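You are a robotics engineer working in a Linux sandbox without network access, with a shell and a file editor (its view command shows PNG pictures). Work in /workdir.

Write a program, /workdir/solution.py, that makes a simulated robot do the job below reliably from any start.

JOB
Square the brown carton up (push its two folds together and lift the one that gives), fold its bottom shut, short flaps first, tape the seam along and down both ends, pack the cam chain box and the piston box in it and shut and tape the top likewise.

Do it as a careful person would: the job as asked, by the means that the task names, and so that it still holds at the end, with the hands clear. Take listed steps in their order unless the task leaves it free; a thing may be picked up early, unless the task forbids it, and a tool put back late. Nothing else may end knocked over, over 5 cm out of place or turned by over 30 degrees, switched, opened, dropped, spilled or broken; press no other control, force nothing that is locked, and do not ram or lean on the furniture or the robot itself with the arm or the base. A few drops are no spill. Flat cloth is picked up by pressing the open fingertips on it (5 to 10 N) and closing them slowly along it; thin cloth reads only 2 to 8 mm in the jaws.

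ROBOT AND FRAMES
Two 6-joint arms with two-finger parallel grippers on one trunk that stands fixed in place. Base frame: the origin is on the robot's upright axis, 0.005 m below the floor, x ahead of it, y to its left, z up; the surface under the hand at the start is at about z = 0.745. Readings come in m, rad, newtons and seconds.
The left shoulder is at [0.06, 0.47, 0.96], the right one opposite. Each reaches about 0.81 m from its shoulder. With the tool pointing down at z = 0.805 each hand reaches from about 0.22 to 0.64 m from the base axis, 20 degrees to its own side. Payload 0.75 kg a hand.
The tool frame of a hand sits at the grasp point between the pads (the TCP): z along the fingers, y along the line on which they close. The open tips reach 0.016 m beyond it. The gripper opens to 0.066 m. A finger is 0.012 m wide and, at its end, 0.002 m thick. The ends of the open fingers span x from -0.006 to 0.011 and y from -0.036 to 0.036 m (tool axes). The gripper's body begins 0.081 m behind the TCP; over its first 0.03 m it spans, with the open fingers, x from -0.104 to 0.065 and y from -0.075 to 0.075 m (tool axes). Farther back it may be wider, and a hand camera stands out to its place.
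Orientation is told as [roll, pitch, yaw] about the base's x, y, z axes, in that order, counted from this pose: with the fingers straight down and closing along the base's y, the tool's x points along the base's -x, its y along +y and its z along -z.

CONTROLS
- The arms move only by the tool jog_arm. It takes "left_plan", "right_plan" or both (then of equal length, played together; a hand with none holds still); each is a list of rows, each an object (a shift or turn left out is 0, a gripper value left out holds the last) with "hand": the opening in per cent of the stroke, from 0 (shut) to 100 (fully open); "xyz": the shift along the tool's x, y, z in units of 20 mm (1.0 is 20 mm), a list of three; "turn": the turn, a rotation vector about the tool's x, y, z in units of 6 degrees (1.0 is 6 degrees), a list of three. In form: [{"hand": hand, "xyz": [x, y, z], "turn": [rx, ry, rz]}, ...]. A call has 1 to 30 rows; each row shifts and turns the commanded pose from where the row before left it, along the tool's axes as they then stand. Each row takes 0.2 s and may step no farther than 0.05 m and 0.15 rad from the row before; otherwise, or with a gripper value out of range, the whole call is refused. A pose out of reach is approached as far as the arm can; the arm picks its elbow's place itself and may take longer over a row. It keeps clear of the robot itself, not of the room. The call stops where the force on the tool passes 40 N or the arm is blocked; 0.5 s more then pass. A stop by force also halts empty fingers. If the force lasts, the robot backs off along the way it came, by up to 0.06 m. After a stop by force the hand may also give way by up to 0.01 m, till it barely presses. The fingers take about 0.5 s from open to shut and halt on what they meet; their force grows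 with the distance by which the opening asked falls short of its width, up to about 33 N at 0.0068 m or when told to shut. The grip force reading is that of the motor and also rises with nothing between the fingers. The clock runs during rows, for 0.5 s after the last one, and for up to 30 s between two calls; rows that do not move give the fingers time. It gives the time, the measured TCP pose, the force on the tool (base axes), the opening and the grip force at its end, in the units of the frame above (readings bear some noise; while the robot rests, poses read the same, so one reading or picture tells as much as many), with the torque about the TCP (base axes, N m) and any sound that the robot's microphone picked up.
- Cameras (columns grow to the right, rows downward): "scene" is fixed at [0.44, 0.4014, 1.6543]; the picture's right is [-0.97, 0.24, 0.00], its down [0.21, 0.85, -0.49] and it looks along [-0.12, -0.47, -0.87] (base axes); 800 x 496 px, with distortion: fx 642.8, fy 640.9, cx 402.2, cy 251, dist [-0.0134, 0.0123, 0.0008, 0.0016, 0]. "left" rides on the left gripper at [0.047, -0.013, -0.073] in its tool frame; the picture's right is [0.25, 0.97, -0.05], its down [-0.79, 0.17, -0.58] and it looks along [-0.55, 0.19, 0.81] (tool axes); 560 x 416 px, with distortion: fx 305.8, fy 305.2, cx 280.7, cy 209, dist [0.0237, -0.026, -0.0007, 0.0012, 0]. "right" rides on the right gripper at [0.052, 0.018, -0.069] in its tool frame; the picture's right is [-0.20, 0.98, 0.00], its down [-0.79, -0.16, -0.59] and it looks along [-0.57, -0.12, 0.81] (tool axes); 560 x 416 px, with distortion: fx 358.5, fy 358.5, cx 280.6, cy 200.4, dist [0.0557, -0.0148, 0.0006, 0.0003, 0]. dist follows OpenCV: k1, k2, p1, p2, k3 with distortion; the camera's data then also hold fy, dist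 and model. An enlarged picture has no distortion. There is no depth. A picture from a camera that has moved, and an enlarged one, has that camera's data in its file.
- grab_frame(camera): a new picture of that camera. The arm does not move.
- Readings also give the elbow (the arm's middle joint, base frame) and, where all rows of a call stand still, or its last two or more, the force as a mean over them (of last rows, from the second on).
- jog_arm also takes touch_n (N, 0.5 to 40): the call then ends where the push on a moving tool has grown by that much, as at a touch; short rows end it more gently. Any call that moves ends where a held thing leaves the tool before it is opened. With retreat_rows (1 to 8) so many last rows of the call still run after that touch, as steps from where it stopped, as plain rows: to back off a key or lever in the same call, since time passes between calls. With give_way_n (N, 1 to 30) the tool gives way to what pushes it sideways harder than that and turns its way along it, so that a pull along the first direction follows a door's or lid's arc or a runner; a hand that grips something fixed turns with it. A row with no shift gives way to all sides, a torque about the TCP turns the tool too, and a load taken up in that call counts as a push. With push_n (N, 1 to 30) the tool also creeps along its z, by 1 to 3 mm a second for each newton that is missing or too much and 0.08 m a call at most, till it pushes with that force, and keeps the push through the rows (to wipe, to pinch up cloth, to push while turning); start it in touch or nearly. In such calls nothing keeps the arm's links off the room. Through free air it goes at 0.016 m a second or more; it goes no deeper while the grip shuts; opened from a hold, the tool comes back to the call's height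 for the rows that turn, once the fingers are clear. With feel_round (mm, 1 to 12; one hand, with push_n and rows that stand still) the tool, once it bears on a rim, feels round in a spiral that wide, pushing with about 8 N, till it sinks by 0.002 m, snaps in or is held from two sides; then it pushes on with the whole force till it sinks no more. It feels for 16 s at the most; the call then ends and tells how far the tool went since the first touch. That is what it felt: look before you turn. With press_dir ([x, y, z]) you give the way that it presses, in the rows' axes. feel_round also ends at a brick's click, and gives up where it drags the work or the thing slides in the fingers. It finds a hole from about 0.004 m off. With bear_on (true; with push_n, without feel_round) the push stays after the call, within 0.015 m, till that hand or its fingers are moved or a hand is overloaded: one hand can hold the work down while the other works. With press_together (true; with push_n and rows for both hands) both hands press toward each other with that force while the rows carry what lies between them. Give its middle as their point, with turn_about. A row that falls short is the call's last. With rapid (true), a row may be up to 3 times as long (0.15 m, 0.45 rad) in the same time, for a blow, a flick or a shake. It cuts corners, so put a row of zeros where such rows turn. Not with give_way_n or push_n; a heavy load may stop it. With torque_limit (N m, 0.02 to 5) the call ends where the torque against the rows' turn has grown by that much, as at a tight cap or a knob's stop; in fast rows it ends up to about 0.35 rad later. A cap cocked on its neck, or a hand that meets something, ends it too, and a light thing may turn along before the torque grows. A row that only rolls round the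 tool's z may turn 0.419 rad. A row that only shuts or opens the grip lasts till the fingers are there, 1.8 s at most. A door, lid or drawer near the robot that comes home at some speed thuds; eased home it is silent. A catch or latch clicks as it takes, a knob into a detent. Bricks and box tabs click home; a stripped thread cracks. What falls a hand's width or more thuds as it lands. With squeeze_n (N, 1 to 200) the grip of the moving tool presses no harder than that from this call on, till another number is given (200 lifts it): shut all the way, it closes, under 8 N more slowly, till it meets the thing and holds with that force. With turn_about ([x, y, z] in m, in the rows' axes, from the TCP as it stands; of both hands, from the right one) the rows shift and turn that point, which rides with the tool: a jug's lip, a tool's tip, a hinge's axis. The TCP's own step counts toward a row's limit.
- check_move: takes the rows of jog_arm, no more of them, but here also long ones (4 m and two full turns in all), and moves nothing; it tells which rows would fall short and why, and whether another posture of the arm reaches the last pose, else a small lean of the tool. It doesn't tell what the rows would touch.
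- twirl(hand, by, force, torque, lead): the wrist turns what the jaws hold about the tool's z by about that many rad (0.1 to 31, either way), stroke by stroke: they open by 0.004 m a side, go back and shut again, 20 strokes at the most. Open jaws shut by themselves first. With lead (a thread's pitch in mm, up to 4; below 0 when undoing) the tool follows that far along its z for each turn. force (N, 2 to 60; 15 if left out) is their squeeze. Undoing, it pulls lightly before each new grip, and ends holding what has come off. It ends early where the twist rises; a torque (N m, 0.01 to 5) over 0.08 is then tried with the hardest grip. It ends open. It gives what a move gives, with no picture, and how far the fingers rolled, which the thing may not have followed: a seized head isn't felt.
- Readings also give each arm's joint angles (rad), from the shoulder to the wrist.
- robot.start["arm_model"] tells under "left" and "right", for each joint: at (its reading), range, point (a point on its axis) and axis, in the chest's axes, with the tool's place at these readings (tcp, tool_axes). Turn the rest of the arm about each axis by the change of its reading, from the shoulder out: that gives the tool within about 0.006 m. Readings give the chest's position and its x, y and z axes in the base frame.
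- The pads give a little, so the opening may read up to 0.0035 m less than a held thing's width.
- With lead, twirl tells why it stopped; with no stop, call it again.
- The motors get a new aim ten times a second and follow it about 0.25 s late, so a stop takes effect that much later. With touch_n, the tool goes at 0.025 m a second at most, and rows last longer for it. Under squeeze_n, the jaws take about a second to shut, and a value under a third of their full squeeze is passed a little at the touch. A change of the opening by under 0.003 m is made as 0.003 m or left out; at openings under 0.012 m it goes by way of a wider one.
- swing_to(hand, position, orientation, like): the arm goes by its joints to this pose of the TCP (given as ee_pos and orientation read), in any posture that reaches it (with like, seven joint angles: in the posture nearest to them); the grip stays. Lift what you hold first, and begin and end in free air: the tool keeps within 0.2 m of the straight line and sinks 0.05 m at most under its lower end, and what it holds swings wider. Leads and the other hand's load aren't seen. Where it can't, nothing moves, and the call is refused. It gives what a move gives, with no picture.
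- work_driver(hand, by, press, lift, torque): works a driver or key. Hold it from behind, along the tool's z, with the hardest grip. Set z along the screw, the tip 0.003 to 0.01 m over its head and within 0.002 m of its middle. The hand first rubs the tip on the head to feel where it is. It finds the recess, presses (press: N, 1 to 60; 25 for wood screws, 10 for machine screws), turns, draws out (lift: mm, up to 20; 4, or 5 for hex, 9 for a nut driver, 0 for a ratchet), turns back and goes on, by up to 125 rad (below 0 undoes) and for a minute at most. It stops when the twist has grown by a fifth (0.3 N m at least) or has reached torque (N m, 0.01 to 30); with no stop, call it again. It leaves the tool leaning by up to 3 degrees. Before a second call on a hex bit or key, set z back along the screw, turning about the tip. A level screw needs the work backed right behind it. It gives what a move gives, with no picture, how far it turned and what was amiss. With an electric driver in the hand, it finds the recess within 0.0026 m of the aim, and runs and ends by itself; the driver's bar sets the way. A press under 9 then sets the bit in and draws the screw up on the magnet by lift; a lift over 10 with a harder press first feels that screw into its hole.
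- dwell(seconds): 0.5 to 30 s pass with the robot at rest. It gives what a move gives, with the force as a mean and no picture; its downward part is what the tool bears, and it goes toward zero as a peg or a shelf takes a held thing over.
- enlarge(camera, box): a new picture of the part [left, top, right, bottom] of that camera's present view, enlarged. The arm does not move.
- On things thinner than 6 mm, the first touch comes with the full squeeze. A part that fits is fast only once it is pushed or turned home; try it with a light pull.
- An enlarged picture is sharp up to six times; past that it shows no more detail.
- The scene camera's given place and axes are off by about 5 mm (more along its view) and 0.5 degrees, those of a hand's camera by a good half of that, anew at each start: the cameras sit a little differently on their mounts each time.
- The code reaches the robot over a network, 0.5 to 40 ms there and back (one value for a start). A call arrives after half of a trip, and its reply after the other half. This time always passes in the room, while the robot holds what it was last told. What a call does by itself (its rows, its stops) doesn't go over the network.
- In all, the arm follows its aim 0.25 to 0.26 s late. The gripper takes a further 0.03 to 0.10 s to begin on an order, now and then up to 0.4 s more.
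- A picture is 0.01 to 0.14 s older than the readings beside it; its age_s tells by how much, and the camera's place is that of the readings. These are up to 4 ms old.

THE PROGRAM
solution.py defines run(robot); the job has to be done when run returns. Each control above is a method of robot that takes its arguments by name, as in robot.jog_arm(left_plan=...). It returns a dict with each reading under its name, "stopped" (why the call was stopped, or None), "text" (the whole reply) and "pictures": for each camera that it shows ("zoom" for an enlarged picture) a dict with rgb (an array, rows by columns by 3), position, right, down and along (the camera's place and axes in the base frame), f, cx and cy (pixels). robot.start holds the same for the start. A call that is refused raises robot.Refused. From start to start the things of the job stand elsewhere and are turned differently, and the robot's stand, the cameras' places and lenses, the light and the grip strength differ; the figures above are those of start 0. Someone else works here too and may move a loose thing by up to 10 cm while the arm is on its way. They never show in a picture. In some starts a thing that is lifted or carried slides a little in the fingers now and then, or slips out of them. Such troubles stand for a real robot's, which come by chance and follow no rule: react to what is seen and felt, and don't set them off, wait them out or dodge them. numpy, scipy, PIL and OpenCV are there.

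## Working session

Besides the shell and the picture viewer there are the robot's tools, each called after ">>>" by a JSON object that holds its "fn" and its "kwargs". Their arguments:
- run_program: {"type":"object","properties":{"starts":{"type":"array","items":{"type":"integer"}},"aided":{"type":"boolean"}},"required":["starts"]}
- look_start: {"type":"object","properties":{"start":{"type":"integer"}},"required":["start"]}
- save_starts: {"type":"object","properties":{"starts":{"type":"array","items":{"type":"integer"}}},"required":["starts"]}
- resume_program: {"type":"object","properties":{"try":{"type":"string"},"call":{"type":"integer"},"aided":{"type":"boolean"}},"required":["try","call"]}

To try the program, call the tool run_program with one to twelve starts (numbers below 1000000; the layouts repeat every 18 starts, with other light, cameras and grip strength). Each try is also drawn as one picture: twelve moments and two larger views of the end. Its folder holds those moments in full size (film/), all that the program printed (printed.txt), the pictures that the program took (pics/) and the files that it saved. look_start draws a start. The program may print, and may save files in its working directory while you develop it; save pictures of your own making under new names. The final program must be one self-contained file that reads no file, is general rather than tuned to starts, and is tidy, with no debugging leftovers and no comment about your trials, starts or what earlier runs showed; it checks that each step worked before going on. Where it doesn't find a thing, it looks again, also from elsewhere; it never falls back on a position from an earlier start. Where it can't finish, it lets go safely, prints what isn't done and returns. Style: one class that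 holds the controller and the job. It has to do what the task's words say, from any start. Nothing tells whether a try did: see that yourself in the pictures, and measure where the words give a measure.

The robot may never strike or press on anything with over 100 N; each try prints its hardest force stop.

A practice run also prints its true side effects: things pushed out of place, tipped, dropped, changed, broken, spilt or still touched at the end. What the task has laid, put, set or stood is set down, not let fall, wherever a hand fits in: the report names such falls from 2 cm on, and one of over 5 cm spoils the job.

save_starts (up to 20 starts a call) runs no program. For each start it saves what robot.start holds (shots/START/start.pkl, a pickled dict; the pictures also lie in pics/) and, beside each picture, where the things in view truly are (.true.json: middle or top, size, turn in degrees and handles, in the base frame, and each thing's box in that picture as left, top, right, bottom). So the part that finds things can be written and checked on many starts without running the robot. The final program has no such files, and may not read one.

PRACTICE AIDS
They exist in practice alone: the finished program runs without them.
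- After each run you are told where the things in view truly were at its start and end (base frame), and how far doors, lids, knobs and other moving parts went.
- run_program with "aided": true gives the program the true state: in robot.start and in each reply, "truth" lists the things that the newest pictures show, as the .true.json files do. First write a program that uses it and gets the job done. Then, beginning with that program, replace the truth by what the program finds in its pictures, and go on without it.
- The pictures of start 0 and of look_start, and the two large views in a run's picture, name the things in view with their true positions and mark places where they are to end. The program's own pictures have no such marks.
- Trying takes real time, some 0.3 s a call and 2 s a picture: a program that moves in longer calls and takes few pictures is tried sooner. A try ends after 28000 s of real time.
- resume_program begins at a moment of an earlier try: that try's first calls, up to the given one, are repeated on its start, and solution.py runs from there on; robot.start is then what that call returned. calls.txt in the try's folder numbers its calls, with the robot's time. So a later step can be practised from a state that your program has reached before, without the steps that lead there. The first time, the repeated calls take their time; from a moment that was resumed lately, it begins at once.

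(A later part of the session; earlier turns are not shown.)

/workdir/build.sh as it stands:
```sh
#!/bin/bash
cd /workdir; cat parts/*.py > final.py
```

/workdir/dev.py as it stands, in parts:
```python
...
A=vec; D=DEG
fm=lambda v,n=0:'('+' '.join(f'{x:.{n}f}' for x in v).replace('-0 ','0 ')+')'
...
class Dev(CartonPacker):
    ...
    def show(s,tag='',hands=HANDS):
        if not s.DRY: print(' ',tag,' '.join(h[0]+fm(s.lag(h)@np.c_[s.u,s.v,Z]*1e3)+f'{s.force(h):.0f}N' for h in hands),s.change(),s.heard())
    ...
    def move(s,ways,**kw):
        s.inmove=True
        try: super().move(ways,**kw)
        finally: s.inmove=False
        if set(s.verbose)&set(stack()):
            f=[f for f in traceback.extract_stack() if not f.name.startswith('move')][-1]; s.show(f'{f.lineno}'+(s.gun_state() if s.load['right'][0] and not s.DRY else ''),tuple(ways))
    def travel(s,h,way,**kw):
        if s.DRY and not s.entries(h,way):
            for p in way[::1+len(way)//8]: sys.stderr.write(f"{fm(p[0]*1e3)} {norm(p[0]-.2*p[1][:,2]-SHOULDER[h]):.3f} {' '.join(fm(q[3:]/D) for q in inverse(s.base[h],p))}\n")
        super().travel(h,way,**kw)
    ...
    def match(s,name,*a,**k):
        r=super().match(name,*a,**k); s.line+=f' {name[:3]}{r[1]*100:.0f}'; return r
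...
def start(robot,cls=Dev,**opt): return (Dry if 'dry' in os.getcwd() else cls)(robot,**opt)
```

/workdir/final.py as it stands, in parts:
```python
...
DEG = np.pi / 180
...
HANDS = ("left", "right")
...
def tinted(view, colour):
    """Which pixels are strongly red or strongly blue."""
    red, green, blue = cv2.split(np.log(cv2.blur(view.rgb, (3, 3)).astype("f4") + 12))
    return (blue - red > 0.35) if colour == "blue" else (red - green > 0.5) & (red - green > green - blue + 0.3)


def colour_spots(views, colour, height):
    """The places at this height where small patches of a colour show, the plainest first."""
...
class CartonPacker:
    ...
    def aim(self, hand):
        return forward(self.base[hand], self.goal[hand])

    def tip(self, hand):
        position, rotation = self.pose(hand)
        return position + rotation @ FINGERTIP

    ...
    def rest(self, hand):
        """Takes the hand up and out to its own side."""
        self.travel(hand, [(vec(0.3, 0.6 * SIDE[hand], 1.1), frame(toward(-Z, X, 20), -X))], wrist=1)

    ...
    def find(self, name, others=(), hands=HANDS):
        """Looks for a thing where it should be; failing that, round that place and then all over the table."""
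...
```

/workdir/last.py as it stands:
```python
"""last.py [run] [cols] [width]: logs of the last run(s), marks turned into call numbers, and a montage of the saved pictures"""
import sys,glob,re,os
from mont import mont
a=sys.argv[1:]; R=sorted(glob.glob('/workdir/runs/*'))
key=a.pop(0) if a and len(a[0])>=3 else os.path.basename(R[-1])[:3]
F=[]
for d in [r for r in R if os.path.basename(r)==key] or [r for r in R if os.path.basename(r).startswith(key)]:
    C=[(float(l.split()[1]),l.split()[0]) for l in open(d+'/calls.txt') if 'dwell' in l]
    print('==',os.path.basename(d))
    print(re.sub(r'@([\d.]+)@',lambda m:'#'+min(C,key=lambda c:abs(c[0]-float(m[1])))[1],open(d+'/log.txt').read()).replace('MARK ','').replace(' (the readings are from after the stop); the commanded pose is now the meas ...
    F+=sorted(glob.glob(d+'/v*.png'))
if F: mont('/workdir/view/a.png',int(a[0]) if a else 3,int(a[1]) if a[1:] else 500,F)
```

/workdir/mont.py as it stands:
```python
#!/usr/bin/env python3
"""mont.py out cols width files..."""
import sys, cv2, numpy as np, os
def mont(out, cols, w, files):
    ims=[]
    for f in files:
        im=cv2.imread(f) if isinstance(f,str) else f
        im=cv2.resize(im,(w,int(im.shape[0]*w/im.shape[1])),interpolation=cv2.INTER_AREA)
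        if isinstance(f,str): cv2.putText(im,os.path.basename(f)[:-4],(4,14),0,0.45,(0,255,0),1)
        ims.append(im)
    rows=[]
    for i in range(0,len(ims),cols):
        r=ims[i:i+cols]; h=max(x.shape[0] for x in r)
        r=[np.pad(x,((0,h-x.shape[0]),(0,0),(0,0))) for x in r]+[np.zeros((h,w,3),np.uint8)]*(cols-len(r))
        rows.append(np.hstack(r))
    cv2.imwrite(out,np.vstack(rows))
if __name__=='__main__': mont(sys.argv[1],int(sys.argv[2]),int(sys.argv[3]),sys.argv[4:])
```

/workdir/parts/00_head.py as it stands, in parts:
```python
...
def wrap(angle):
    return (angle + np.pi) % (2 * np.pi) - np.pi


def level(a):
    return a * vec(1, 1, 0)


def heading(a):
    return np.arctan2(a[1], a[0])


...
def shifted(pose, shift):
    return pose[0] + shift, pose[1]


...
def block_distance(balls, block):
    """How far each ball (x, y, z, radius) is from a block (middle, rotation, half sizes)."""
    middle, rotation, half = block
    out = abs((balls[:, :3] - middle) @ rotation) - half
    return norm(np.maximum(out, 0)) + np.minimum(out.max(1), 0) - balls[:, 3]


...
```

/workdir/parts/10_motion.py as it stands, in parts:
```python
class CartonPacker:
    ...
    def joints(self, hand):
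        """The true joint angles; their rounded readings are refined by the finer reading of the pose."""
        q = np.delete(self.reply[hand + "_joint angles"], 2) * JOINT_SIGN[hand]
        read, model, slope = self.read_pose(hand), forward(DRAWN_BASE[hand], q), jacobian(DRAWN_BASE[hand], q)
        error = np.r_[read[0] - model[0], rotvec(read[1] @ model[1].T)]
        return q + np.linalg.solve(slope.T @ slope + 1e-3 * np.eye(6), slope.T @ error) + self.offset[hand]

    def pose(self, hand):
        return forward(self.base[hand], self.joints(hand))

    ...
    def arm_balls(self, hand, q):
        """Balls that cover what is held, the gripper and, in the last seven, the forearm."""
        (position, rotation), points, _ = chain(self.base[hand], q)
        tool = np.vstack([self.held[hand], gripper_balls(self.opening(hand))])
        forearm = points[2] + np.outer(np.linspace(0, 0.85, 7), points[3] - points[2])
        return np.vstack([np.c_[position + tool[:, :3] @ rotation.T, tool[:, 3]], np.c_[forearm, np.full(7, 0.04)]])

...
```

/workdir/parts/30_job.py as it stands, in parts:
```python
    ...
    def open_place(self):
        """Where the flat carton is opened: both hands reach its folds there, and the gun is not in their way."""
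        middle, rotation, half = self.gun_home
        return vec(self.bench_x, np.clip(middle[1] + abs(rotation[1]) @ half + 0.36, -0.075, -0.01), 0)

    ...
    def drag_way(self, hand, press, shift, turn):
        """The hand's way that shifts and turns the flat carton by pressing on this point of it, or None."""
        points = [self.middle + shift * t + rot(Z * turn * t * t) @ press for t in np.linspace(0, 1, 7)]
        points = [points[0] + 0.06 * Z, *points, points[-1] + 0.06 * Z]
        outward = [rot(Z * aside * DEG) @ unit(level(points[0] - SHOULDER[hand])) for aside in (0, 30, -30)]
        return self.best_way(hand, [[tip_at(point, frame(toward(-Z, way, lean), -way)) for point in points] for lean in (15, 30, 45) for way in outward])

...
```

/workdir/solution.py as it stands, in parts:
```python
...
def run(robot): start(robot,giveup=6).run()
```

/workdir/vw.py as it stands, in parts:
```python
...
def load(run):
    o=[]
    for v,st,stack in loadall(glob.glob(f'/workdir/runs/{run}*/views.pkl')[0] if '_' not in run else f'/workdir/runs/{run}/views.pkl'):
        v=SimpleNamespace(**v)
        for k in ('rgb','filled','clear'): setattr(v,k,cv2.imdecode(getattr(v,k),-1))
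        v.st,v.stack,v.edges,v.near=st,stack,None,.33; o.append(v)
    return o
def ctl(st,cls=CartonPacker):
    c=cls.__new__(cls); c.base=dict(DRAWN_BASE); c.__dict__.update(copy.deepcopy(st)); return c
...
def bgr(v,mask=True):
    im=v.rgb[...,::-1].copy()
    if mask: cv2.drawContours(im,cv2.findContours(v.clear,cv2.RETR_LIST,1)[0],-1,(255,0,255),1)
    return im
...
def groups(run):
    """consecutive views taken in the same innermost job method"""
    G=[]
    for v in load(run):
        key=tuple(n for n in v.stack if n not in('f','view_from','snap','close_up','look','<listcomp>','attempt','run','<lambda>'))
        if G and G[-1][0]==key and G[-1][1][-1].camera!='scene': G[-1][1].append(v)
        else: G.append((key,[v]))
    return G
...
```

>>> {"fn": "run_program", "kwargs": {"starts": [0,1,2,4,6,7], "aided": true}}

```text
start 0: the program ran to its end; ended at 1475 s after 721 calls; force stops 0; side effects: none; picture: runs/077_start0/film.png
truly, at the start (base frame, m): brown carton middle [0.364, -0.133, 0.747], turned -97.0 degrees; cam chain box middle [0.354, 0.149, 0.759], turned -94.0 degrees; brown carton inside top [0.32, -0.128, 0.834], turned -97.0 degrees; piston box middle [0.491, 0.141, 0.77], turned 86.0 degrees; brown carton back wall middle [0.345, -0.302, 0.757], turned to 178.0 degrees (shut 90.0, open 0.0); brown carton back bottom flap middle [0.251, -0.291, 0.757], turned to 0.0 degrees (shut 90.0, open 0.0); brown carton back top flap middle [0.438, -0.313, 0.757], turned to 0.0 degrees (shut 90.0, open 0.0); brown carton left wall middle [0.368, -0.098, 0.754], turned to 2.0 degrees (shut 90.0, open 0.0); brown carton front bottom flap middle [0.271, -0.122, 0.747], turned to 0.0 degrees (shut 90.0, open 0.0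); brown carton front top flap middle [0.458, -0.144, 0.747], turned to 0.0 degrees (shut 90.0, open 0.0); brown carton left bottom flap middle [0.279, -0.087, 0.754], turned to 0.0 degrees (shut 90.0, open 0.0); brown carton left top flap middle [0.458, -0.108, 0.754], turned to 0.0 degrees (shut 90.0, open 0.0); red tape gun middle [0.394, -0.51, 0.774], turned 25.0 degrees; carton leaflet middle [0.67, -0.22, 0.878], turned -119.0 degrees
truly, at the end (base frame, m): brown carton middle [0.408, -0.024, 0.798], turned -49.0 degrees; red tape gun middle [0.4, -0.509, 0.774], turned 24.0 degrees; blue work t-shirt middle [0.473, -0.783, 0.791], its own corners (two of the hem, then the upper outer ends) [[0.414, -0.872, 0.747], [0.437, -0.844, 0.747], [0.495, -0.885, 0.776], [0.481, -0.882, 0.749]], the middle of its top edge [0.504, -0.729, 0.824], 12% lying open
truly, parts that move: brown carton back wall turns from 90 (shut) to 0 (open) degrees: 178 at the start, 47.6 to 178 on the way, 92.1 at the end; brown carton back bottom flap turns from 90 (shut) to 0 (open) degrees: 0 at the start, 0 to 90.3 on the way, 90 at the end; brown carton back top flap turns from 90 (shut) to 0 (open) degrees: 0 at the start, -3.4 to 90.3 on the way, 90.2 at the end; brown carton left wall turns from 90 (shut) to 0 (open) degrees: 2 at the start, 2 to 132.4 on the way, 87.9 at the end; brown carton front bottom flap turns from 90 (shut) to 0 (open) degrees: 0 at the start, 0 to 90.3 on the way, 90 at the end; brown carton front top flap turns from 90 (shut) to 0 (open) degrees: 0 at the start, -0.2 to 90.3 on the way, 90.3 at the end; brown carton left bottom flap turns from 90 (shut) to 0 (open) degrees: 0 at the start, 0 to 150.1 on the way, 89.7 at the end; brown carton left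 top flap turns from 90 (shut) to 0 (open) degrees: 0 at the start, 0 to 150.2 on the way, 91.6 at the end

start 1: the program ran to its end; ended at 1482 s after 735 calls; force stops 0; side effects: none; picture: runs/077_start1/film.png
truly, at the start (base frame, m): brown carton middle [0.497, -0.258, 0.749], turned -125.0 degrees; cam chain box middle [0.376, 0.102, 0.76], turned 91.0 degrees; brown carton inside top [0.461, -0.232, 0.835], turned -125.0 degrees; piston box middle [0.536, 0.017, 0.772], turned 150.0 degrees; brown carton back bottom flap middle [0.322, -0.342, 0.758], turned to 0.0 degrees (shut 90.0, open 0.0); brown carton back wall middle [0.399, -0.397, 0.758], turned to 178.0 degrees (shut 90.0, open 0.0); brown carton front bottom flap middle [0.42, -0.204, 0.749], turned to 0.0 degrees (shut 90.0, open 0.0); brown carton left bottom flap middle [0.444, -0.177, 0.755], turned to 0.0 degrees (shut 90.0, open 0.0); brown carton left wall middle [0.517, -0.229, 0.755], turned to 2.0 degrees (shut 90.0, open 0.0); brown carton back top flap middle [0.475, -0.451, 0.758], turned to 0.0 degrees (shut 90.0, open 0.0); brown carton front top flap middle [0.573, -0.312, 0.749], turned to 0.0 degrees (shut 90.0, open 0.0); brown carton left top flap middle [0.591, -0.282, 0.755], turned to 0.0 degrees (shut 90.0, open 0.0)
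truly, at the end (base frame, m): brown carton middle [0.464, -0.016, 0.799], turned -50.0 degrees; red tape gun middle [0.447, -0.692, 0.776], turned 29.0 degrees
truly, parts that move: brown carton back bottom flap turns from 90 (shut) to 0 (open) degrees: 0 at the start, 0 to 90.3 on the way, 90 at the end; brown carton back wall turns from 90 (shut) to 0 (open) degrees: 178 at the start, 49.4 to 178 on the way, 92.1 at the end; brown carton front bottom flap turns from 90 (shut) to 0 (open) degrees: 0 at the start, 0 to 90.3 on the way, 90 at the end; brown carton left bottom flap turns from 90 (shut) to 0 (open) degrees: 0 at the start, 0 to 146.9 on the way, 89.7 at the end; brown carton left wall turns from 90 (shut) to 0 (open) degrees: 2 at the start, 2 to 130.6 on the way, 87.9 at the end; brown carton back top flap turns from 90 (shut) to 0 (open) degrees: 0 at the start, -2 to 90.3 on the way, 90.2 at the end; brown carton front top flap turns from 90 (shut) to 0 (open) degrees: 0 at the start, 0 to 90.4 on the way, 90.3 at the end; brown carton left top flap turns from 90 (shut) to 0 (open) degrees: 0 at the start, 0 to 152.8 on the way, 93.3 at the end

start 2: the program ran to its end; ended at 1182 s after 590 calls; force stops 0; side effects: none; picture: runs/077_start2/film.png
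truly, at the start (base frame, m): cam chain box middle [0.333, 0.177, 0.754], turned -95.0 degrees; brown carton inside top [0.251, -0.161, 0.829], turned -87.0 degrees; piston box middle [0.464, 0.18, 0.765], turned -123.0 degrees; brown carton front top flap middle [0.389, -0.153, 0.742], turned to 0.0 degrees (shut 90.0, open 0.0); brown carton left top flap middle [0.383, -0.119, 0.749], turned to 0.0 degrees (shut 90.0, open 0.0); brown carton back top flap middle [0.398, -0.323, 0.752], turned to 0.0 degrees (shut 90.0, open 0.0); brown carton left wall middle [0.293, -0.123, 0.749], turned to 2.0 degrees (shut 90.0, open 0.0); brown carton back wall middle [0.304, -0.328, 0.752], turned to 178.0 degrees (shut 90.0, open 0.0); brown carton right top flap middle [0.396, -0.358, 0.745], turned to -0.0 degrees (shut 90.0, open 0.0); brown carton right wall middle [0.306, -0.363, 0.745], turned to 2.0 degrees (shut 90.0, open 0.0); brown carton front bottom flap middle [0.202, -0.163, 0.742], turned to 0.0 degrees (shut 90.0, open 0.0); brown carton left bottom flap middle [0.204, -0.128, 0.749], turned to 0.0 degrees (shut 90.0, open 0.0); brown carton back bottom flap middle [0.211, -0.333, 0.752], turned to 0.0 degrees (shut 90.0, open 0.0); brown carton right bottom flap middle [0.216, -0.368, 0.745], turned to -0.0 degrees (shut 90.0, open 0.0); carton leaflet middle [0.682, -0.118, 0.873], turned -84.0 degrees; red tape gun middle [0.464, -0.524, 0.769], turned 9.0 degrees
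truly, at the end (base frame, m): cam chain box middle [0.341, 0.334, 0.754], turned -1.0 degrees; piston box middle [0.494, 0.215, 0.765], turned -81.0 degrees; red tape gun middle [0.468, -0.524, 0.769], turned -6.0 degrees; blue work t-shirt middle [0.533, -0.749, 0.786], its own corners (two of the hem, then the upper outer ends) [[0.485, -0.845, 0.742], [0.505, -0.814, 0.742], [0.567, -0.848, 0.771], [0.553, -0.846, 0.744]], the middle of its top edge [0.558, -0.692, 0.819], 12% lying open; brown carton right bottom flap middle [0.217, -0.371, 0.745], turned to -0.0 degrees (shut 90.0, open 0.0); brown carton back wall middle [0.305, -0.331, 0.752], turned to 178.0 degrees (shut 90.0, open 0.0); brown carton back bottom flap middle [0.211, -0.336, 0.752], turned to 0.0 degrees (shut 90.0, open 0.0)
truly, parts that move: brown carton front top flap turns from 90 (shut) to 0 (open) degrees: 0 at the start, 0 to 0 on the way, 0 at the end; brown carton left top flap turns from 90 (shut) to 0 (open) degrees: 0 at the start, 0 to 0 on the way, 0 at the end; brown carton back top flap turns from 90 (shut) to 0 (open) degrees: 0 at the start, 0 to 0 on the way, 0 at the end; brown carton left wall turns from 90 (shut) to 0 (open) degrees: 2 at the start, 2 to 2 on the way, 2 at the end; brown carton back wall turns from 90 (shut) to 0 (open) degrees: 178 at the start, 178 to 178 on the way, 178 at the end; brown carton right top flap turns from 90 (shut) to 0 (open) degrees: -0 at the start, -0 to -0 on the way, -0 at the end; brown carton right wall turns from 90 (shut) to 0 (open) degrees: 2 at the start, 2 to 2 on the way, 2 at the end; brown carton front bottom flap turns from 90 (shut) to 0 (open) degrees: 0 at the start, 0 to 0 on the way, 0 at the end

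start 4: the program ran to its end; ended at 1492 s after 731 calls; force stops 0; side effects: none; picture: runs/077_start4/film.png
truly, at the start (base frame, m): brown carton middle [0.372, -0.147, 0.743], turned -98.0 degrees; cam chain box middle [0.385, 0.217, 0.755], turned 124.0 degrees; brown carton inside top [0.328, -0.141, 0.83], turned -98.0 degrees; piston box middle [0.521, 0.166, 0.767], turned 78.0 degrees; brown carton left bottom flap middle [0.288, -0.1, 0.75], turned to 0.0 degrees (shut 90.0, open 0.0); brown carton front bottom flap middle [0.279, -0.134, 0.743], turned to 0.0 degrees (shut 90.0, open 0.0); brown carton left wall middle [0.377, -0.112, 0.75], turned to 2.0 degrees (shut 90.0, open 0.0); brown carton back bottom flap middle [0.255, -0.302, 0.753], turned to 0.0 degrees (shut 90.0, open 0.0); brown carton left top flap middle [0.466, -0.125, 0.75], turned to 0.0 degrees (shut 90.0, open 0.0); brown carton front top flap middle [0.465, -0.16, 0.743], turned to 0.0 degrees (shut 90.0, open 0.0); brown carton back wall middle [0.348, -0.315, 0.753], turned to 178.0 degrees (shut 90.0, open 0.0); brown carton back top flap middle [0.441, -0.329, 0.753], turned to 0.0 degrees (shut 90.0, open 0.0)
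truly, at the end (base frame, m): brown carton middle [0.454, -0.016, 0.794], turned -49.0 degrees; red tape gun middle [0.463, -0.561, 0.771], turned -1.0 degrees; blue work t-shirt middle [0.531, -0.806, 0.787], its own corners (two of the hem, then the upper outer ends) [[0.473, -0.895, 0.743], [0.496, -0.867, 0.743], [0.554, -0.908, 0.772], [0.54, -0.905, 0.745]], the middle of its top edge [0.562, -0.752, 0.82], 12% lying open
truly, parts that move: brown carton left bottom flap turns from 90 (shut) to 0 (open) degrees: 0 at the start, 0 to 149.5 on the way, 89.7 at the end; brown carton front bottom flap turns from 90 (shut) to 0 (open) degrees: 0 at the start, 0 to 90.3 on the way, 90 at the end; brown carton left wall turns from 90 (shut) to 0 (open) degrees: 2 at the start, 2 to 132 on the way, 87.9 at the end; brown carton back bottom flap turns from 90 (shut) to 0 (open) degrees: 0 at the start, 0 to 90.3 on the way, 90 at the end; brown carton left top flap turns from 90 (shut) to 0 (open) degrees: 0 at the start, 0 to 150.5 on the way, 91.8 at the end; brown carton front top flap turns from 90 (shut) to 0 (open) degrees: 0 at the start, 0 to 90.3 on the way, 90.3 at the end; brown carton back wall turns from 90 (shut) to 0 (open) degrees: 178 at the start, 48 to 178 on the way, 92.1 at the end; brown carton back top flap turns from 90 (shut) to 0 (open) degrees: 0 at the start, -1.5 to 90.3 on the way, 90.2 at the end

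start 6: the program ran to its end; ended at 1443 s after 731 calls; force stops 0; side effects: none; picture: runs/077_start6/film.png
truly, at the start (base frame, m): brown carton middle [0.392, -0.082, 0.745], turned -64.0 degrees; cam chain box middle [0.279, 0.212, 0.757], turned -91.0 degrees; brown carton inside top [0.352, -0.101, 0.831], turned -64.0 degrees; piston box middle [0.379, 0.214, 0.769], turned 114.0 degrees; brown carton left bottom flap middle [0.295, -0.09, 0.752], turned to 0.0 degrees (shut 90.0, open 0.0); brown carton left wall middle [0.376, -0.05, 0.752], turned to 2.0 degrees (shut 90.0, open 0.0); brown carton front bottom flap middle [0.307, -0.123, 0.745], turned to 0.0 degrees (shut 90.0, open 0.0); brown carton left top flap middle [0.457, -0.011, 0.752], turned to 0.0 degrees (shut 90.0, open 0.0); brown carton front top flap middle [0.476, -0.04, 0.745], turned to 0.0 degrees (shut 90.0, open 0.0); brown carton back bottom flap middle [0.382, -0.276, 0.754], turned to 0.0 degrees (shut 90.0, open 0.0); brown carton back wall middle [0.467, -0.234, 0.754], turned to 178.0 degrees (shut 90.0, open 0.0); brown carton back top flap middle [0.551, -0.193, 0.754], turned to 0.0 degrees (shut 90.0, open 0.0)
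truly, at the end (base frame, m): brown carton middle [0.46, -0.014, 0.795], turned -50.0 degrees; red tape gun middle [0.461, -0.502, 0.772], turned 9.0 degrees; yellow towel middle [0.537, 0.454, 0.775], its own corners [[0.5, 0.445, 0.748], [0.448, 0.373, 0.766], [0.556, 0.338, 0.802], [0.598, 0.571, 0.762]], 26% lying open; blue towel tub middle [0.514, 0.451, 0.771], turned -85.0 degrees
truly, parts that move: brown carton left bottom flap turns from 90 (shut) to 0 (open) degrees: 0 at the start, 0 to 147.9 on the way, 89.7 at the end; brown carton left wall turns from 90 (shut) to 0 (open) degrees: 2 at the start, 2 to 130.3 on the way, 88 at the end; brown carton front bottom flap turns from 90 (shut) to 0 (open) degrees: 0 at the start, 0 to 90.3 on the way, 90 at the end; brown carton left top flap turns from 90 (shut) to 0 (open) degrees: 0 at the start, 0 to 153.3 on the way, 93.6 at the end; brown carton front top flap turns from 90 (shut) to 0 (open) degrees: 0 at the start, -0.1 to 90.4 on the way, 90.4 at the end; brown carton back bottom flap turns from 90 (shut) to 0 (open) degrees: 0 at the start, 0 to 90.3 on the way, 90 at the end; brown carton back wall turns from 90 (shut) to 0 (open) degrees: 178 at the start, 49.7 to 178 on the way, 92 at the end; brown carton back top flap turns from 90 (shut) to 0 (open) degrees: 0 at the start, -1.4 to 90.3 on the way, 90.2 at the end

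start 7: the program ran to its end; ended at 1476 s after 694 calls; force stops 0; side effects: none; picture: runs/077_start7/film.png
truly, at the start (base frame, m): brown carton middle [0.41, -0.241, 0.746], turned -112.0 degrees; cam chain box middle [0.371, -0.027, 0.758], turned 129.0 degrees; brown carton inside top [0.369, -0.224, 0.833], turned -112.0 degrees; piston box middle [0.475, -0.024, 0.769], turned -16.0 degrees; brown carton back wall middle [0.348, -0.399, 0.756], turned to 178.0 degrees (shut 90.0, open 0.0); brown carton back bottom flap middle [0.26, -0.364, 0.756], turned to 0.0 degrees (shut 90.0, open 0.0); brown carton back top flap middle [0.435, -0.433, 0.756], turned to 0.0 degrees (shut 90.0, open 0.0); brown carton front bottom flap middle [0.323, -0.206, 0.746], turned to 0.0 degrees (shut 90.0, open 0.0); brown carton left wall middle [0.423, -0.208, 0.753], turned to 2.0 degrees (shut 90.0, open 0.0); brown carton left bottom flap middle [0.339, -0.175, 0.753], turned to 0.0 degrees (shut 90.0, open 0.0); brown carton front top flap middle [0.497, -0.275, 0.746], turned to 0.0 degrees (shut 90.0, open 0.0); brown carton left top flap middle [0.507, -0.241, 0.753], turned to 0.0 degrees (shut 90.0, open 0.0); red tape gun middle [0.315, -0.707, 0.773], turned -15.0 degrees; carton leaflet middle [0.714, -0.404, 0.877], turned -118.0 degrees
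truly, at the end (base frame, m): brown carton middle [0.464, -0.015, 0.797], turned -49.0 degrees; red tape gun middle [0.328, -0.707, 0.773], turned -14.0 degrees
truly, parts that move: brown carton back wall turns from 90 (shut) to 0 (open) degrees: 178 at the start, 46.6 to 178 on the way, 92.2 at the end; brown carton back bottom flap turns from 90 (shut) to 0 (open) degrees: 0 at the start, 0 to 90.3 on the way, 90 at the end; brown carton back top flap turns from 90 (shut) to 0 (open) degrees: 0 at the start, -3.2 to 90.3 on the way, 90.2 at the end; brown carton front bottom flap turns from 90 (shut) to 0 (open) degrees: 0 at the start, 0 to 90.3 on the way, 90 at the end; brown carton left wall turns from 90 (shut) to 0 (open) degrees: 2 at the start, 2 to 133.4 on the way, 87.8 at the end; brown carton left bottom flap turns from 90 (shut) to 0 (open) degrees: 0 at the start, 0 to 149.2 on the way, 89.7 at the end; brown carton front top flap turns from 90 (shut) to 0 (open) degrees: 0 at the start, 0 to 90.4 on the way, 90.3 at the end; brown carton left top flap turns from 90 (shut) to 0 (open) degrees: 0 at the start, 0 to 153.5 on the way, 93.7 at the end
```

```bash
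cd /workdir && cp -r parts bak/parts_077 && cat > brief.py <<'E'
"""brief.py RUN: only troubles, repeats, weak fits and tape figures"""
import sys,re,subprocess
for l in subprocess.run(['python3','last.py',*sys.argv[1:]],capture_output=True,text=True).stdout.splitlines():
    w=l.split()[0] if l.strip() else ''
    if w=='==': print('\n'+l,end=' ')
    elif w in('FAIL','>','Not','The'): print('\n ' if w!='>' else '',l.strip()[:260],end=' ')
    elif w=='survey': print(re.search(r'x\d+ z\d+',l)[0],end=' ')
    elif w=='tape_seam':
        G=re.findall(r'(\d+)\((-?\d+) (-?\d+) (-?\d+)\)(?:d(-?\d+)s(-?\d+))?',l); m=lambda k:max((int(g[k] or 0) for g in G),key=abs,default=0)
        print(f"[seam{l.split()[1]} n{len(G)} fit{min((int(g[0]) for g in G),default=0)} v{m(2)} d{m(4)} s{m(5)}{'' if 'snap' in l else ' NOSNAP'}]",end=' ')
    elif w in('tape1','tape2'): t=re.search(r'tape\((.*)\)',l)[1].split(); print(f'{w}({min(map(float,t[:12])):.0f};',*t[12:],end=') ')
    elif w not in('take_gun','put_gun_back','fold_long_flaps','open_folds','end'): print(w[:2] if w in('setting','placing') else w+l.split()[1],end=' ')
print()
E
python3 brief.py 077
```

```text
== 077_start0 x340 z745 se se pl square#201 up1#225 short1#245 pl [seam#379 n12 fit70 v12 d1 s8] tape1(81; 72 72 27 nan) pl side#436 up2#458 pl 
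  FAIL ['pack:1275']  cam72 cam74(5 -2 0 -1) cam89 car69 car85(1 0 1 -1)(92 0 -1 0 0)    l(0 0 0)25N r(0 0 0)18N  > the cam chain box is not in the carton. packC#537 packP#573 short2#592 [seam#697 n10 fit75 v-6 d-1 s7] tape2(83; 68 64 nan nan) 
  The carton is packed and taped. 
== 077_start1 x395 z748 se se pl pl square#217 up1#242 short1#262 pl [seam#413 n15 fit71 v7 d1 s8] tape1(60; 74 76 35 nan) pl side#469 up2#490 pl packC#552 packP#588 short2#607 [seam#711 n10 fit78 v6 d1 s7] tape2(73; 74 74 nan nan) 
  The carton is packed and taped. 
== 077_start2 x375 z740 se se pl pl pl pl 
  FAIL ['square_up:1368 find:1048']  car28 car32 car28 car31 car33 car31    l(3 -3 0)14N r(1 -1 0)14N  > the carton is not to be seen. 
  FAIL ['find:1048']  car32 car32 car29 car30 car31 car30    l(-1 -2 -1)13N r(-1 1 -1)14N  > the carton is not to be seen. 
  FAIL ['quarter_turn:1429 clamp_and_move:1394 confirm:1068']  car35    l(0 -1 -1)8N r(0 -1 -1)8N  > the carton is no longer where it was. 
  FAIL ['find:1048']  car34 car31 car33 car30 car33 car31    l(1 -1 -1)14N r(0 2 -1)13N  > the carton is not to be seen. 
  FAIL ['quarter_turn:1429 clamp_and_move:1394 confirm:1068']  car35    l(-1 -2 2)8N r(0 0 1)7N  > the carton is no longer where it was. 
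  FAIL ['find:1048']  car33 car28 car32 car29 car31 car28    l(-2 -3 -0)14N r(-1 0 -2)14N thecarton 
== 077_start4 x385 z741 se se pl square#202 up1#226 short1#245 pl [seam#368 n10 fit69 v14 d-2 s7] tape1(50; 73 72 31 23) pl side#424 up2#445 pl 
  FAIL ['pack:1273 lay_in:1259 pick_box:1198 play:627']  cam93 cam93(1 0 0 -0) cam90    l(1 0 0)1N r(0 0 0)4N  > a move was stopped (stopped in row 5 (left hand): the held thing left the tool; the commanded pose is now the measured one). packC#541 packP#577 short2#596 [seam#707 n11 fit64 v7 d-2 s6] tape2(56; 65 69 26 34) 
  The carton is packed and taped. 
== 077_start6 x395 z743 se se pl pl square#218 up1#241 short1#261 pl [seam#406 n14 fit80 v7 d0 s0] tape1(48; 61 59 48 47) pl side#463 up2#485 pl packC#547 packP#583 short2#602 [seam#707 n10 fit82 v10 d2 s7] tape2(70; 70 68 46 57) 
  The carton is packed and taped. 
== 077_start7 x395 z747 se se pl square#202 up1#226 short1#245 pl [seam#364 n9 fit78 v5 d0 s0] tape1(76; 77 75 28 29) pl side#421 up2#443 pl packC#505 packP#541 short2#560 [seam#670 n11 fit71 v-8 d-1 s6] tape2(74; 65 62 nan nan) 
  The carton is packed and taped. 
```

View /workdir/runs/077_start0/film.png

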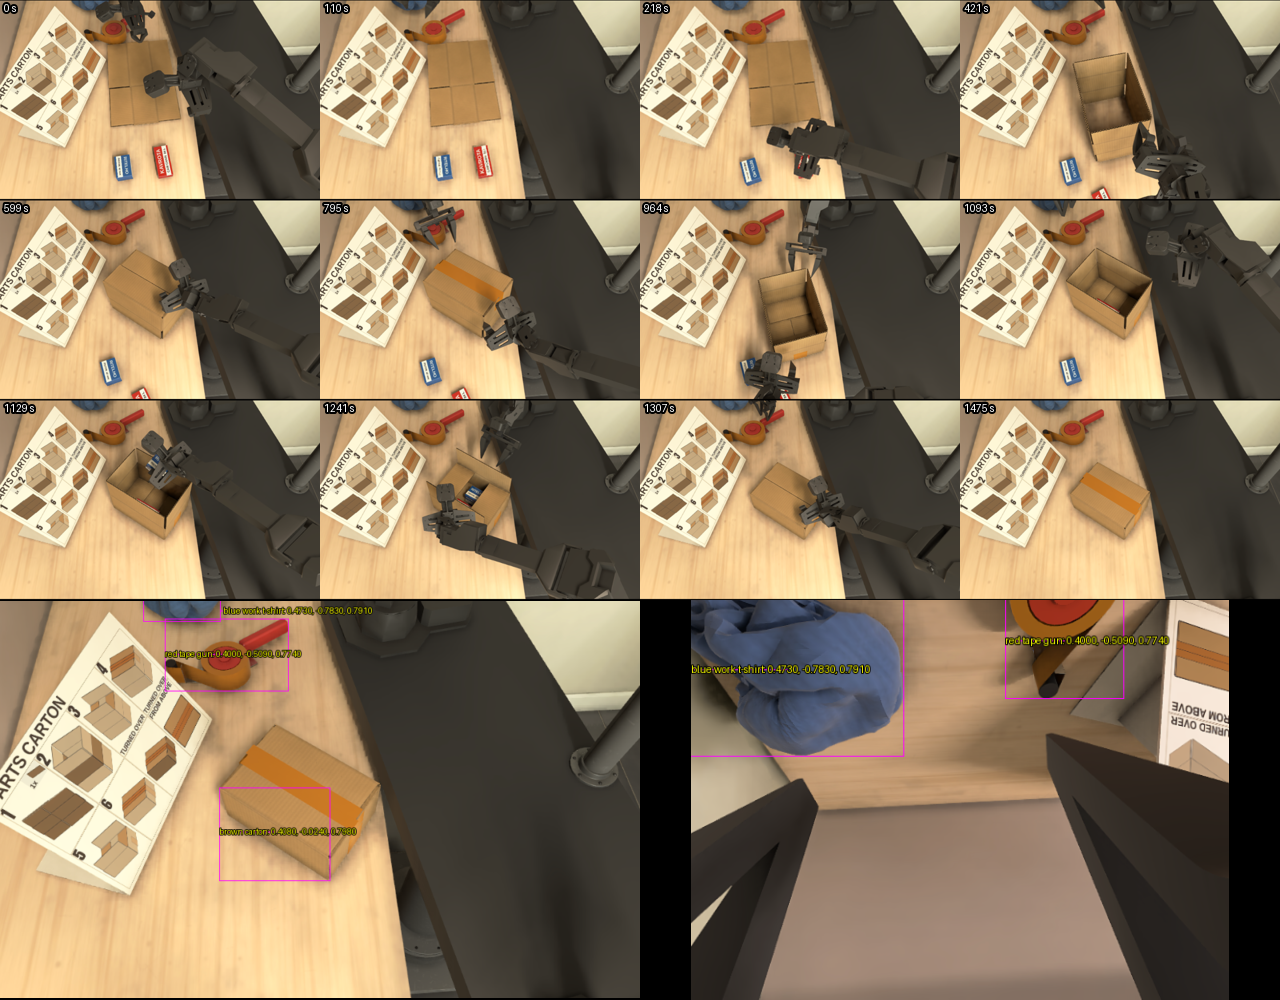

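```bash
cd /workdir && python3 last.py 077_start2 | head -10 | cut -c1-200; sed -n 122,142p runs/077_start2/calls.txt | cut -c1-60 | tr '\n' ';'; python3 - <<'E'
from vw import *
G=[g for g in groups('077_start2') if 'drag_flat' in g[0]]
ims=[bgr(v,False) for v in G[0][1]]
st=G[0][1][0].st; c=ctl(st)
for h in HANDS:
    p,R=c.pose(h); print(h,fm(p*1e3),fm(R[:,2],2),fm(c.joints(h),2),'deck gap at press',block_distance(c.arm_balls(h,c.joints(h))-A(0,0,.06,0),DECK).min())
print(c.middle,c.table,st['gauge'])
mont('view/a.png',3,480,ims)
E
```

```text
== 077_start2
survey #80 w2 b[0 0 0 0] t[0 0 0 0]  car87 car87(-4 -1 -1 -0) gun92(-4 0 0 0) cam84(-5 -2 -1 0) pis47 pis37 pis87 pis46(-7 -1 0 1) lea96 x375 z740 14s  
setting #106   pis92 pis92(-3 0 1 1) pis91  
setting #131   cam89 cam89(-2 -1 0 0) cam91  
placing #157   car73 car36 car88(0 0 0 0) car88(0 0 0 -0)  
placing #184   car74 car37 car88(-1 0 0 0) car87(-1 0 0 -0)  
placing #210   car72 car39 car89(0 0 0 0) car87(-1 0 0 -0)  
placing #236   car71 car36 car88(0 0 0 0) car87(0 0 0 0)  
open_folds #265   car88  
FAIL ['square_up:1368 find:1048']  car28 car32 car28 car31 car33 car31    l(3 -3 0)14N r(1 -1 0)14N  
122 237.5 s jog_arm;123 238.2 s jog_arm;124 238.9 s jog_arm;125 239.7 s jog_arm;126 240.4 s jog_arm;127 241.2 s jog_arm;128 241.9 s jog_arm;129 244.0 s jog_arm;130 245.6 s jog_arm;131 246.6 s dwell;132 253.2 s jog_arm;133 255.3 s jog_arm;134 261.1 s jog_arm;135 263.2 s jog_arm;136 263.2 s grab_frame;137 263.2 s grab_frame;138 263.3 s grab_frame;139 265.9 s jog_arm;140 272.4 s jog_arm;141 274.0 s jog_arm;142 276.1 s jog_arm;left (244 -66 822) (0.09 -0.24 -0.97) (-1.24 0.74 1.27 0.01 0.88 -0.01) deck gap at press 0.001741458915660056
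right (299 -330 827) (0.22 0.13 -0.97) (0.52 -0.03 2.55 0.02 0.37 -0.02) deck gap at press 0.0339243114219578
[ 0.2958 -0.244   0.746 ] 0.7395547599703183 [-0.0037 -0.001  -0.001 ]
```

View /workdir/view/a.png

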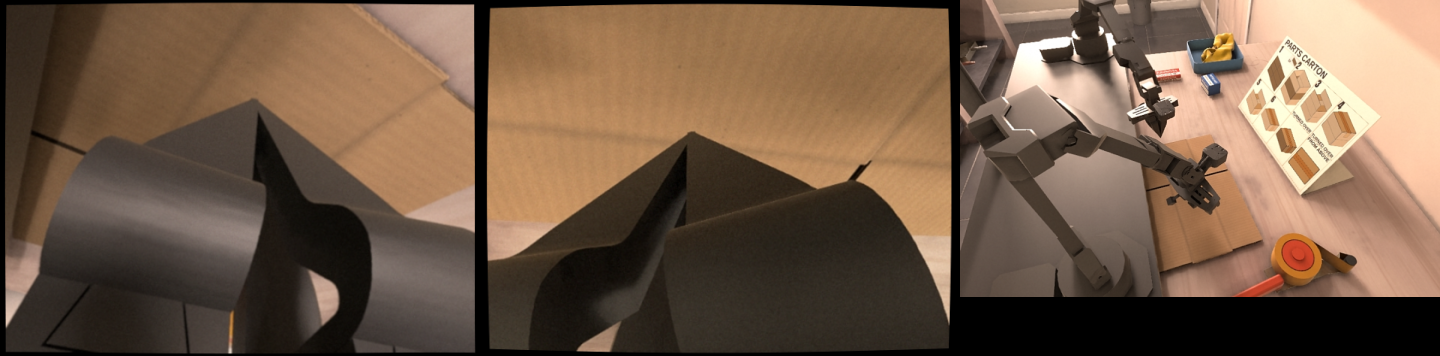

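```bash
cd /workdir && cat > solution.py <<'E'
import sys; sys.path.insert(0,'/workdir')
from dev import *
class T(Dev):
    def run(s):
        for extra in (0,.008,.016):
            shift, turn = s.open_place() - level(s.middle), wrap(-90 * DEG - heading(s.u)); shift=shift*.4
            presses = {"left": -0.18 * s.u - 0.04 * s.v, "right": 0.085 * s.u + 0.006 * Z}
            ways = {hand: s.drag_way(hand, presses[hand], shift, turn) for hand in HANDS}
            for hand, way in ways.items(): s.travel(hand, way, grip=0)
            s.show('above')
            s.move({hand: way[1:2] for hand, way in ways.items()}, step=0.008); s.show('down')
            for k in (1,2,4,7):
                s.move({h:[shifted(w[k],-extra*Z)] for h,w in ways.items()},step=.008); s.show(f'{k} '+fm(s.reply['left_wrist_force'])+fm(s.reply['right_wrist_force'])+fm([(s.tip(h)[2]-s.table)*1e3 for h in HANDS],1))
            s.move({h:w[-1:] for h,w in ways.items()}); m=s.middle; s.find('carton'); print(extra,fm(shift*1e3),fm((s.middle-m)*1e3))
def run(robot): start(robot,T).run()
E
./build.sh
```

```text
(no output)
```

>>> {"fn": "resume_program", "kwargs": {"try": "077_start2", "call": 131, "aided": true}}

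```text
start 2: the program ran to its end; ended at 349 s after 56 calls; force stops 0; side effects: none; picture: runs/078_start2/film.png
truly, at the start (base frame, m): cam chain box middle [0.333, 0.177, 0.754], turned -95.0 degrees; brown carton inside top [0.251, -0.161, 0.829], turned -87.0 degrees; piston box middle [0.464, 0.18, 0.765], turned -123.0 degrees; brown carton front top flap middle [0.389, -0.153, 0.742], turned to 0.0 degrees (shut 90.0, open 0.0); brown carton left top flap middle [0.383, -0.119, 0.749], turned to 0.0 degrees (shut 90.0, open 0.0); brown carton back top flap middle [0.398, -0.323, 0.752], turned to 0.0 degrees (shut 90.0, open 0.0); brown carton left wall middle [0.293, -0.123, 0.749], turned to 2.0 degrees (shut 90.0, open 0.0); brown carton back wall middle [0.304, -0.328, 0.752], turned to 178.0 degrees (shut 90.0, open 0.0); brown carton right top flap middle [0.396, -0.358, 0.745], turned to -0.0 degrees (shut 90.0, open 0.0); brown carton right wall middle [0.306, -0.363, 0.745], turned to 2.0 degrees (shut 90.0, open 0.0); brown carton front bottom flap middle [0.202, -0.163, 0.742], turned to 0.0 degrees (shut 90.0, open 0.0); brown carton left bottom flap middle [0.204, -0.128, 0.749], turned to 0.0 degrees (shut 90.0, open 0.0); brown carton back bottom flap middle [0.211, -0.333, 0.752], turned to 0.0 degrees (shut 90.0, open 0.0); brown carton right bottom flap middle [0.216, -0.368, 0.745], turned to -0.0 degrees (shut 90.0, open 0.0); carton leaflet middle [0.682, -0.118, 0.873], turned -84.0 degrees; red tape gun middle [0.464, -0.524, 0.769], turned 9.0 degrees
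truly, at the end (base frame, m): brown carton middle [0.313, -0.097, 0.742], turned -83.0 degrees; cam chain box middle [0.341, 0.334, 0.754], turned -1.0 degrees; brown carton inside top [0.269, -0.102, 0.829], turned -83.0 degrees; piston box middle [0.494, 0.215, 0.765], turned -81.0 degrees; brown carton left bottom flap middle [0.22, -0.072, 0.749], turned to 0.0 degrees (shut 90.0, open 0.0); brown carton left wall middle [0.309, -0.062, 0.749], turned to 2.0 degrees (shut 90.0, open 0.0); brown carton right bottom flap middle [0.247, -0.31, 0.745], turned to 0.0 degrees (shut 90.0, open 0.0); brown carton right wall middle [0.337, -0.3, 0.745], turned to 2.0 degrees (shut 90.0, open 0.0); brown carton back bottom flap middle [0.239, -0.276, 0.752], turned to 0.0 degrees (shut 90.0, open 0.0); brown carton front bottom flap middle [0.22, -0.107, 0.742], turned to -0.0 degrees (shut 90.0, open 0.0); brown carton back wall middle [0.333, -0.265, 0.752], turned to 178.0 degrees (shut 90.0, open 0.0); brown carton left top flap middle [0.399, -0.051, 0.749], turned to 0.0 degrees (shut 90.0, open 0.0); brown carton right top flap middle [0.426, -0.29, 0.745], turned to 0.0 degrees (shut 90.0, open 0.0); brown carton back top flap middle [0.426, -0.255, 0.752], turned to 0.0 degrees (shut 90.0, open 0.0); brown carton front top flap middle [0.407, -0.086, 0.742], turned to -0.0 degrees (shut 90.0, open 0.0); red tape gun middle [0.464, -0.524, 0.769], turned 9.0 degrees
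truly, parts that move: brown carton front top flap turns from 90 (shut) to 0 (open) degrees: 0 at the start, 0 to 0 on the way, -0 at the end; brown carton left top flap turns from 90 (shut) to 0 (open) degrees: 0 at the start, 0 to 0 on the way, 0 at the end; brown carton back top flap turns from 90 (shut) to 0 (open) degrees: 0 at the start, 0 to 0 on the way, 0 at the end; brown carton left wall turns from 90 (shut) to 0 (open) degrees: 2 at the start, 2 to 2 on the way, 2 at the end; brown carton back wall turns from 90 (shut) to 0 (open) degrees: 178 at the start, 178 to 178 on the way, 178 at the end; brown carton right top flap turns from 90 (shut) to 0 (open) degrees: -0 at the start, -0 to -0 on the way, 0 at the end; brown carton right wall turns from 90 (shut) to 0 (open) degrees: 2 at the start, 2 to 2 on the way, 2 at the end; brown carton front bottom flap turns from 90 (shut) to 0 (open) degrees: 0 at the start, 0 to 0 on the way, -0 at the end
```

```bash
cd /workdir && python3 last.py
```

```text
== 078_start2
from 077_start2
  above l(0 -3 -0)20N r(1 0 -1)6N  
  down l(0 -3 11)6N r(-2 -1 7)9N  
  1 (-2 3 4)(3 2 8)(16.5 19.0) l(0 -3 10)5N r(-2 -1 7)9N  
  2 (6 -23 -7)(-8 -8 4)(19.6 18.6) l(1 0 13)25N r(-1 -1 6)12N  
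  4 (7 -21 -7)(-8 -7 5)(20.5 18.9) l(2 0 14)23N r(0 0 6)12N  
  7 (8 -18 -8)(-7 -8 5)(19.9 18.6) l(2 0 13)21N r(0 0 6)12N  
0 (32 68 0) (0 -1 0)
  above l(-2 -1 -3)12N r(0 -1 -2)4N  
  down l(0 -1 12)8N r(-1 -2 6)9N  
  1 (2 -5 5)(-6 -3 23)(18.3 13.1) l(0 -1 20)7N r(-2 -2 9)24N  
  2 (6 -22 -7)(-12 -13 20)(18.9 13.2) l(0 -1 20)24N r(1 1 9)26N  
  4 (7 -20 -7)(-11 -10 13)(17.4 13.1) l(-1 -1 19)22N r(2 1 9)20N  
  7 (8 -19 -8)(-8 -9 10)(19.2 13.2) l(-1 -1 21)22N r(1 0 9)15N  
08 (32 68 0) (22 63 0)
  above l(0 0 -2)7N r(-5 4 10)7N  
  down l(0 0 12)6N r(-1 -2 15)7N  
  1 (2 -3 5)(1 3 7)(17.2 19.4) l(0 0 27)7N r(-1 -2 23)8N  
  2 (6 -17 -7)(-8 -8 4)(14.5 16.5) l(-2 -2 24)20N r(2 -5 20)12N  
  4 (7 -17 -7)(-9 -8 4)(15.6 17.0) l(-3 -1 25)20N r(3 -4 21)13N  
  7 (8 -17 -8)(-9 -8 5)(16.1 18.1) l(-4 -1 26)20N r(2 -4 22)13N  
0.016 (23 42 0) (0 -1 0)
```

```bash
cd /workdir && cat > solution.py <<'E'
import sys; sys.path.insert(0,'/workdir')
from dev import *
class T(Dev):
    def txt(s): return ' | '.join(l[:330] for l in s.reply['text'].splitlines() if not re.match(r'(left|right)_|time_s|chest|truth',l))
    def run(s):
        for side,extra in ((-.04,.008),(.04,.004)):
            shift, turn = s.open_place() - level(s.middle), wrap(-90 * DEG - heading(s.u)); shift=shift*.3
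            presses = {"left": -0.18 * s.u + side * s.v, "right": 0.085 * s.u + 0.006 * Z+(side+.04)/2*s.v}
            ways = {hand: s.drag_way(hand, presses[hand], shift, turn) for hand in HANDS}
            for hand, way in ways.items(): s.travel(hand, way, grip=0)
            s.move({hand: way[1:2] for hand, way in ways.items()}, step=0.008); s.show('down'); print(s.txt())
            for k in (1,) if side<0 else (1,2,7):
                s.move({h:[shifted(w[k],-extra*Z)] for h,w in ways.items()},step=.008); s.show(f'{k} '+fm(s.reply['left_wrist_force'])+fm(s.reply['right_wrist_force'])+fm([(s.tip(h)[2]-s.table)*1e3 for h in HANDS],1)); print(s.txt())
            s.move({h:[shifted(s.aim(h),.06*Z)] for h,w in ways.items()}); m=s.middle; s.find('carton'); print(extra,fm(shift*1e3),fm((s.middle-m)*1e3))
        for h in HANDS: s.rest(h)
def run(robot): start(robot,T).run()
E
```

```text
(no output)
```

>>> {"fn": "resume_program", "kwargs": {"try": "077_start2", "call": 131}}

```text
start 2: the program ran to its end; ended at 323 s after 34 calls; force stops 0; side effects: none; picture: runs/079_start2/film.png
truly, at the start (base frame, m): cam chain box middle [0.333, 0.177, 0.754], turned -95.0 degrees; brown carton inside top [0.251, -0.161, 0.829], turned -87.0 degrees; piston box middle [0.464, 0.18, 0.765], turned -123.0 degrees; brown carton front top flap middle [0.389, -0.153, 0.742], turned to 0.0 degrees (shut 90.0, open 0.0); brown carton left top flap middle [0.383, -0.119, 0.749], turned to 0.0 degrees (shut 90.0, open 0.0); brown carton back top flap middle [0.398, -0.323, 0.752], turned to 0.0 degrees (shut 90.0, open 0.0); brown carton left wall middle [0.293, -0.123, 0.749], turned to 2.0 degrees (shut 90.0, open 0.0); brown carton back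 wall middle [0.304, -0.328, 0.752], turned to 178.0 degrees (shut 90.0, open 0.0); brown carton right top flap middle [0.396, -0.358, 0.745], turned to -0.0 degrees (shut 90.0, open 0.0); brown carton right wall middle [0.306, -0.363, 0.745], turned to 2.0 degrees (shut 90.0, open 0.0); brown carton front bottom flap middle [0.202, -0.163, 0.742], turned to 0.0 degrees (shut 90.0, open 0.0); brown carton left bottom flap middle [0.204, -0.128, 0.749], turned to 0.0 degrees (shut 90.0, open 0.0); brown carton back bottom flap middle [0.211, -0.333, 0.752], turned to 0.0 degrees (shut 90.0, open 0.0); brown carton right bottom flap middle [0.216, -0.368, 0.745], turned to -0.0 degrees (shut 90.0, open 0.0); carton leaflet middle [0.682, -0.118, 0.873], turned -84.0 degrees; red tape gun middle [0.464, -0.524, 0.769], turned 9.0 degrees
truly, at the end (base frame, m): cam chain box middle [0.341, 0.334, 0.754], turned -1.0 degrees; brown carton inside top [0.279, -0.112, 0.829], turned -90.0 degrees; piston box middle [0.494, 0.215, 0.765], turned -81.0 degrees; red tape gun middle [0.464, -0.524, 0.769], turned 9.0 degrees; blue work t-shirt middle [0.533, -0.749, 0.786], its own corners (two of the hem, then the upper outer ends) [[0.485, -0.845, 0.742], [0.505, -0.814, 0.742], [0.567, -0.848, 0.771], [0.553, -0.846, 0.744]], the middle of its top edge [0.558, -0.692, 0.819], 12% lying open
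truly, parts that move: brown carton front top flap turns from 90 (shut) to 0 (open) degrees: 0 at the start, 0 to 0 on the way, 0 at the end; brown carton left top flap turns from 90 (shut) to 0 (open) degrees: 0 at the start, 0 to 0 on the way, 0 at the end; brown carton back top flap turns from 90 (shut) to 0 (open) degrees: 0 at the start, 0 to 0 on the way, 0 at the end; brown carton left wall turns from 90 (shut) to 0 (open) degrees: 2 at the start, 2 to 2 on the way, 2 at the end; brown carton back wall turns from 90 (shut) to 0 (open) degrees: 178 at the start, 178 to 178 on the way, 178 at the end; brown carton right top flap turns from 90 (shut) to 0 (open) degrees: -0 at the start, -0 to -0 on the way, 0 at the end; brown carton right wall turns from 90 (shut) to 0 (open) degrees: 2 at the start, 2 to 2 on the way, 2 at the end; brown carton front bottom flap turns from 90 (shut) to 0 (open) degrees: 0 at the start, 0 to 0 on the way, 0 at the end
```

```bash
cd /workdir && python3 last.py
```

```text
== 079_start2
from 077_start2
  down l(0 -3 11)7N r(-1 0 7)8N  
left hand out of reach, approached as far as the arm can: row 7 (row 7: the arm would meet the robot's body; short by 04 m and 0.0 rad) | left joints allow a turn about the tool's z of: [0.0, -0.524] | right joints allow a turn about the tool's z of: [3.142, -3.142]
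  1 (-1 1 4)(-2 -3 20)(16.6 13.1) l(-1 -3 18)4N r(-1 0 9)20N  
left hand out of reach, approached as far as the arm can: row 1 (row 1: the arm would meet the robot's body; short by 06 m and 0.0 rad) | left joints allow a turn about the tool's z of: [0.0, -0.524] | right joints allow a turn about the tool's z of: [3.316, -3.142]
08 (24 51 0) (0 0 0)
  down l(-2 2 2)8N r(0 -1 4)8N  
left joints allow a turn about the tool's z of: [2.967, -2.967] | right joints allow a turn about the tool's z of: [3.142, -2.967]
  1 (-6 12 10)(-2 -4 20)(8.2 14.8) l(-2 2 6)16N r(0 -1 6)21N  
left joints allow a turn about the tool's z of: [2.967, -2.967] | right joints allow a turn about the tool's z of: [3.142, -2.967]
  2 (11 -24 -6)(-9 -9 9)(8.3 15.1) l(2 2 6)27N r(1 0 7)15N  
left joints allow a turn about the tool's z of: [2.967, -2.967] | right joints allow a turn about the tool's z of: [3.142, -3.142]
  7 (10 -19 -6)(-9 -9 9)(8.5 15.0) l(3 1 6)22N r(1 1 6)16N  
left joints allow a turn about the tool's z of: [2.967, -3.142] | right joints allow a turn about the tool's z of: [2.793, -3.142]
04 (24 51 0) (24 46 0)
```

```bash
cd /workdir && python3 - <<'E'
from vw import *
ims=[]
for run in ('077_start0','077_start6'):
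  for v in load(run):
    if 'is_packed' in v.stack:
        c=ctl(v.st); n='piston box' if c.packed else 'cam chain box'; S=colour_spots([v],BOXES[n][1],c.table+2*c.blocks[n][2][2])
        print(n,[fm((p-c.middle)@np.c_[c.u,c.v]*1e3) for p in S]); im=bgr(v); im[tinted(v,BOXES[n][1])]=(0,255,0); ims.append(im)
mont('view/a.png',5,380,ims)
E
```

```text
cam chain box []
cam chain box ['(392 -216)']
cam chain box ['(392 -216)', '(-7 33)']
piston box ['(-43 268)']
piston box ['(-19 -42)']
cam chain box []
cam chain box ['(22 48)']
piston box []
piston box ['(-13 -42)']
```

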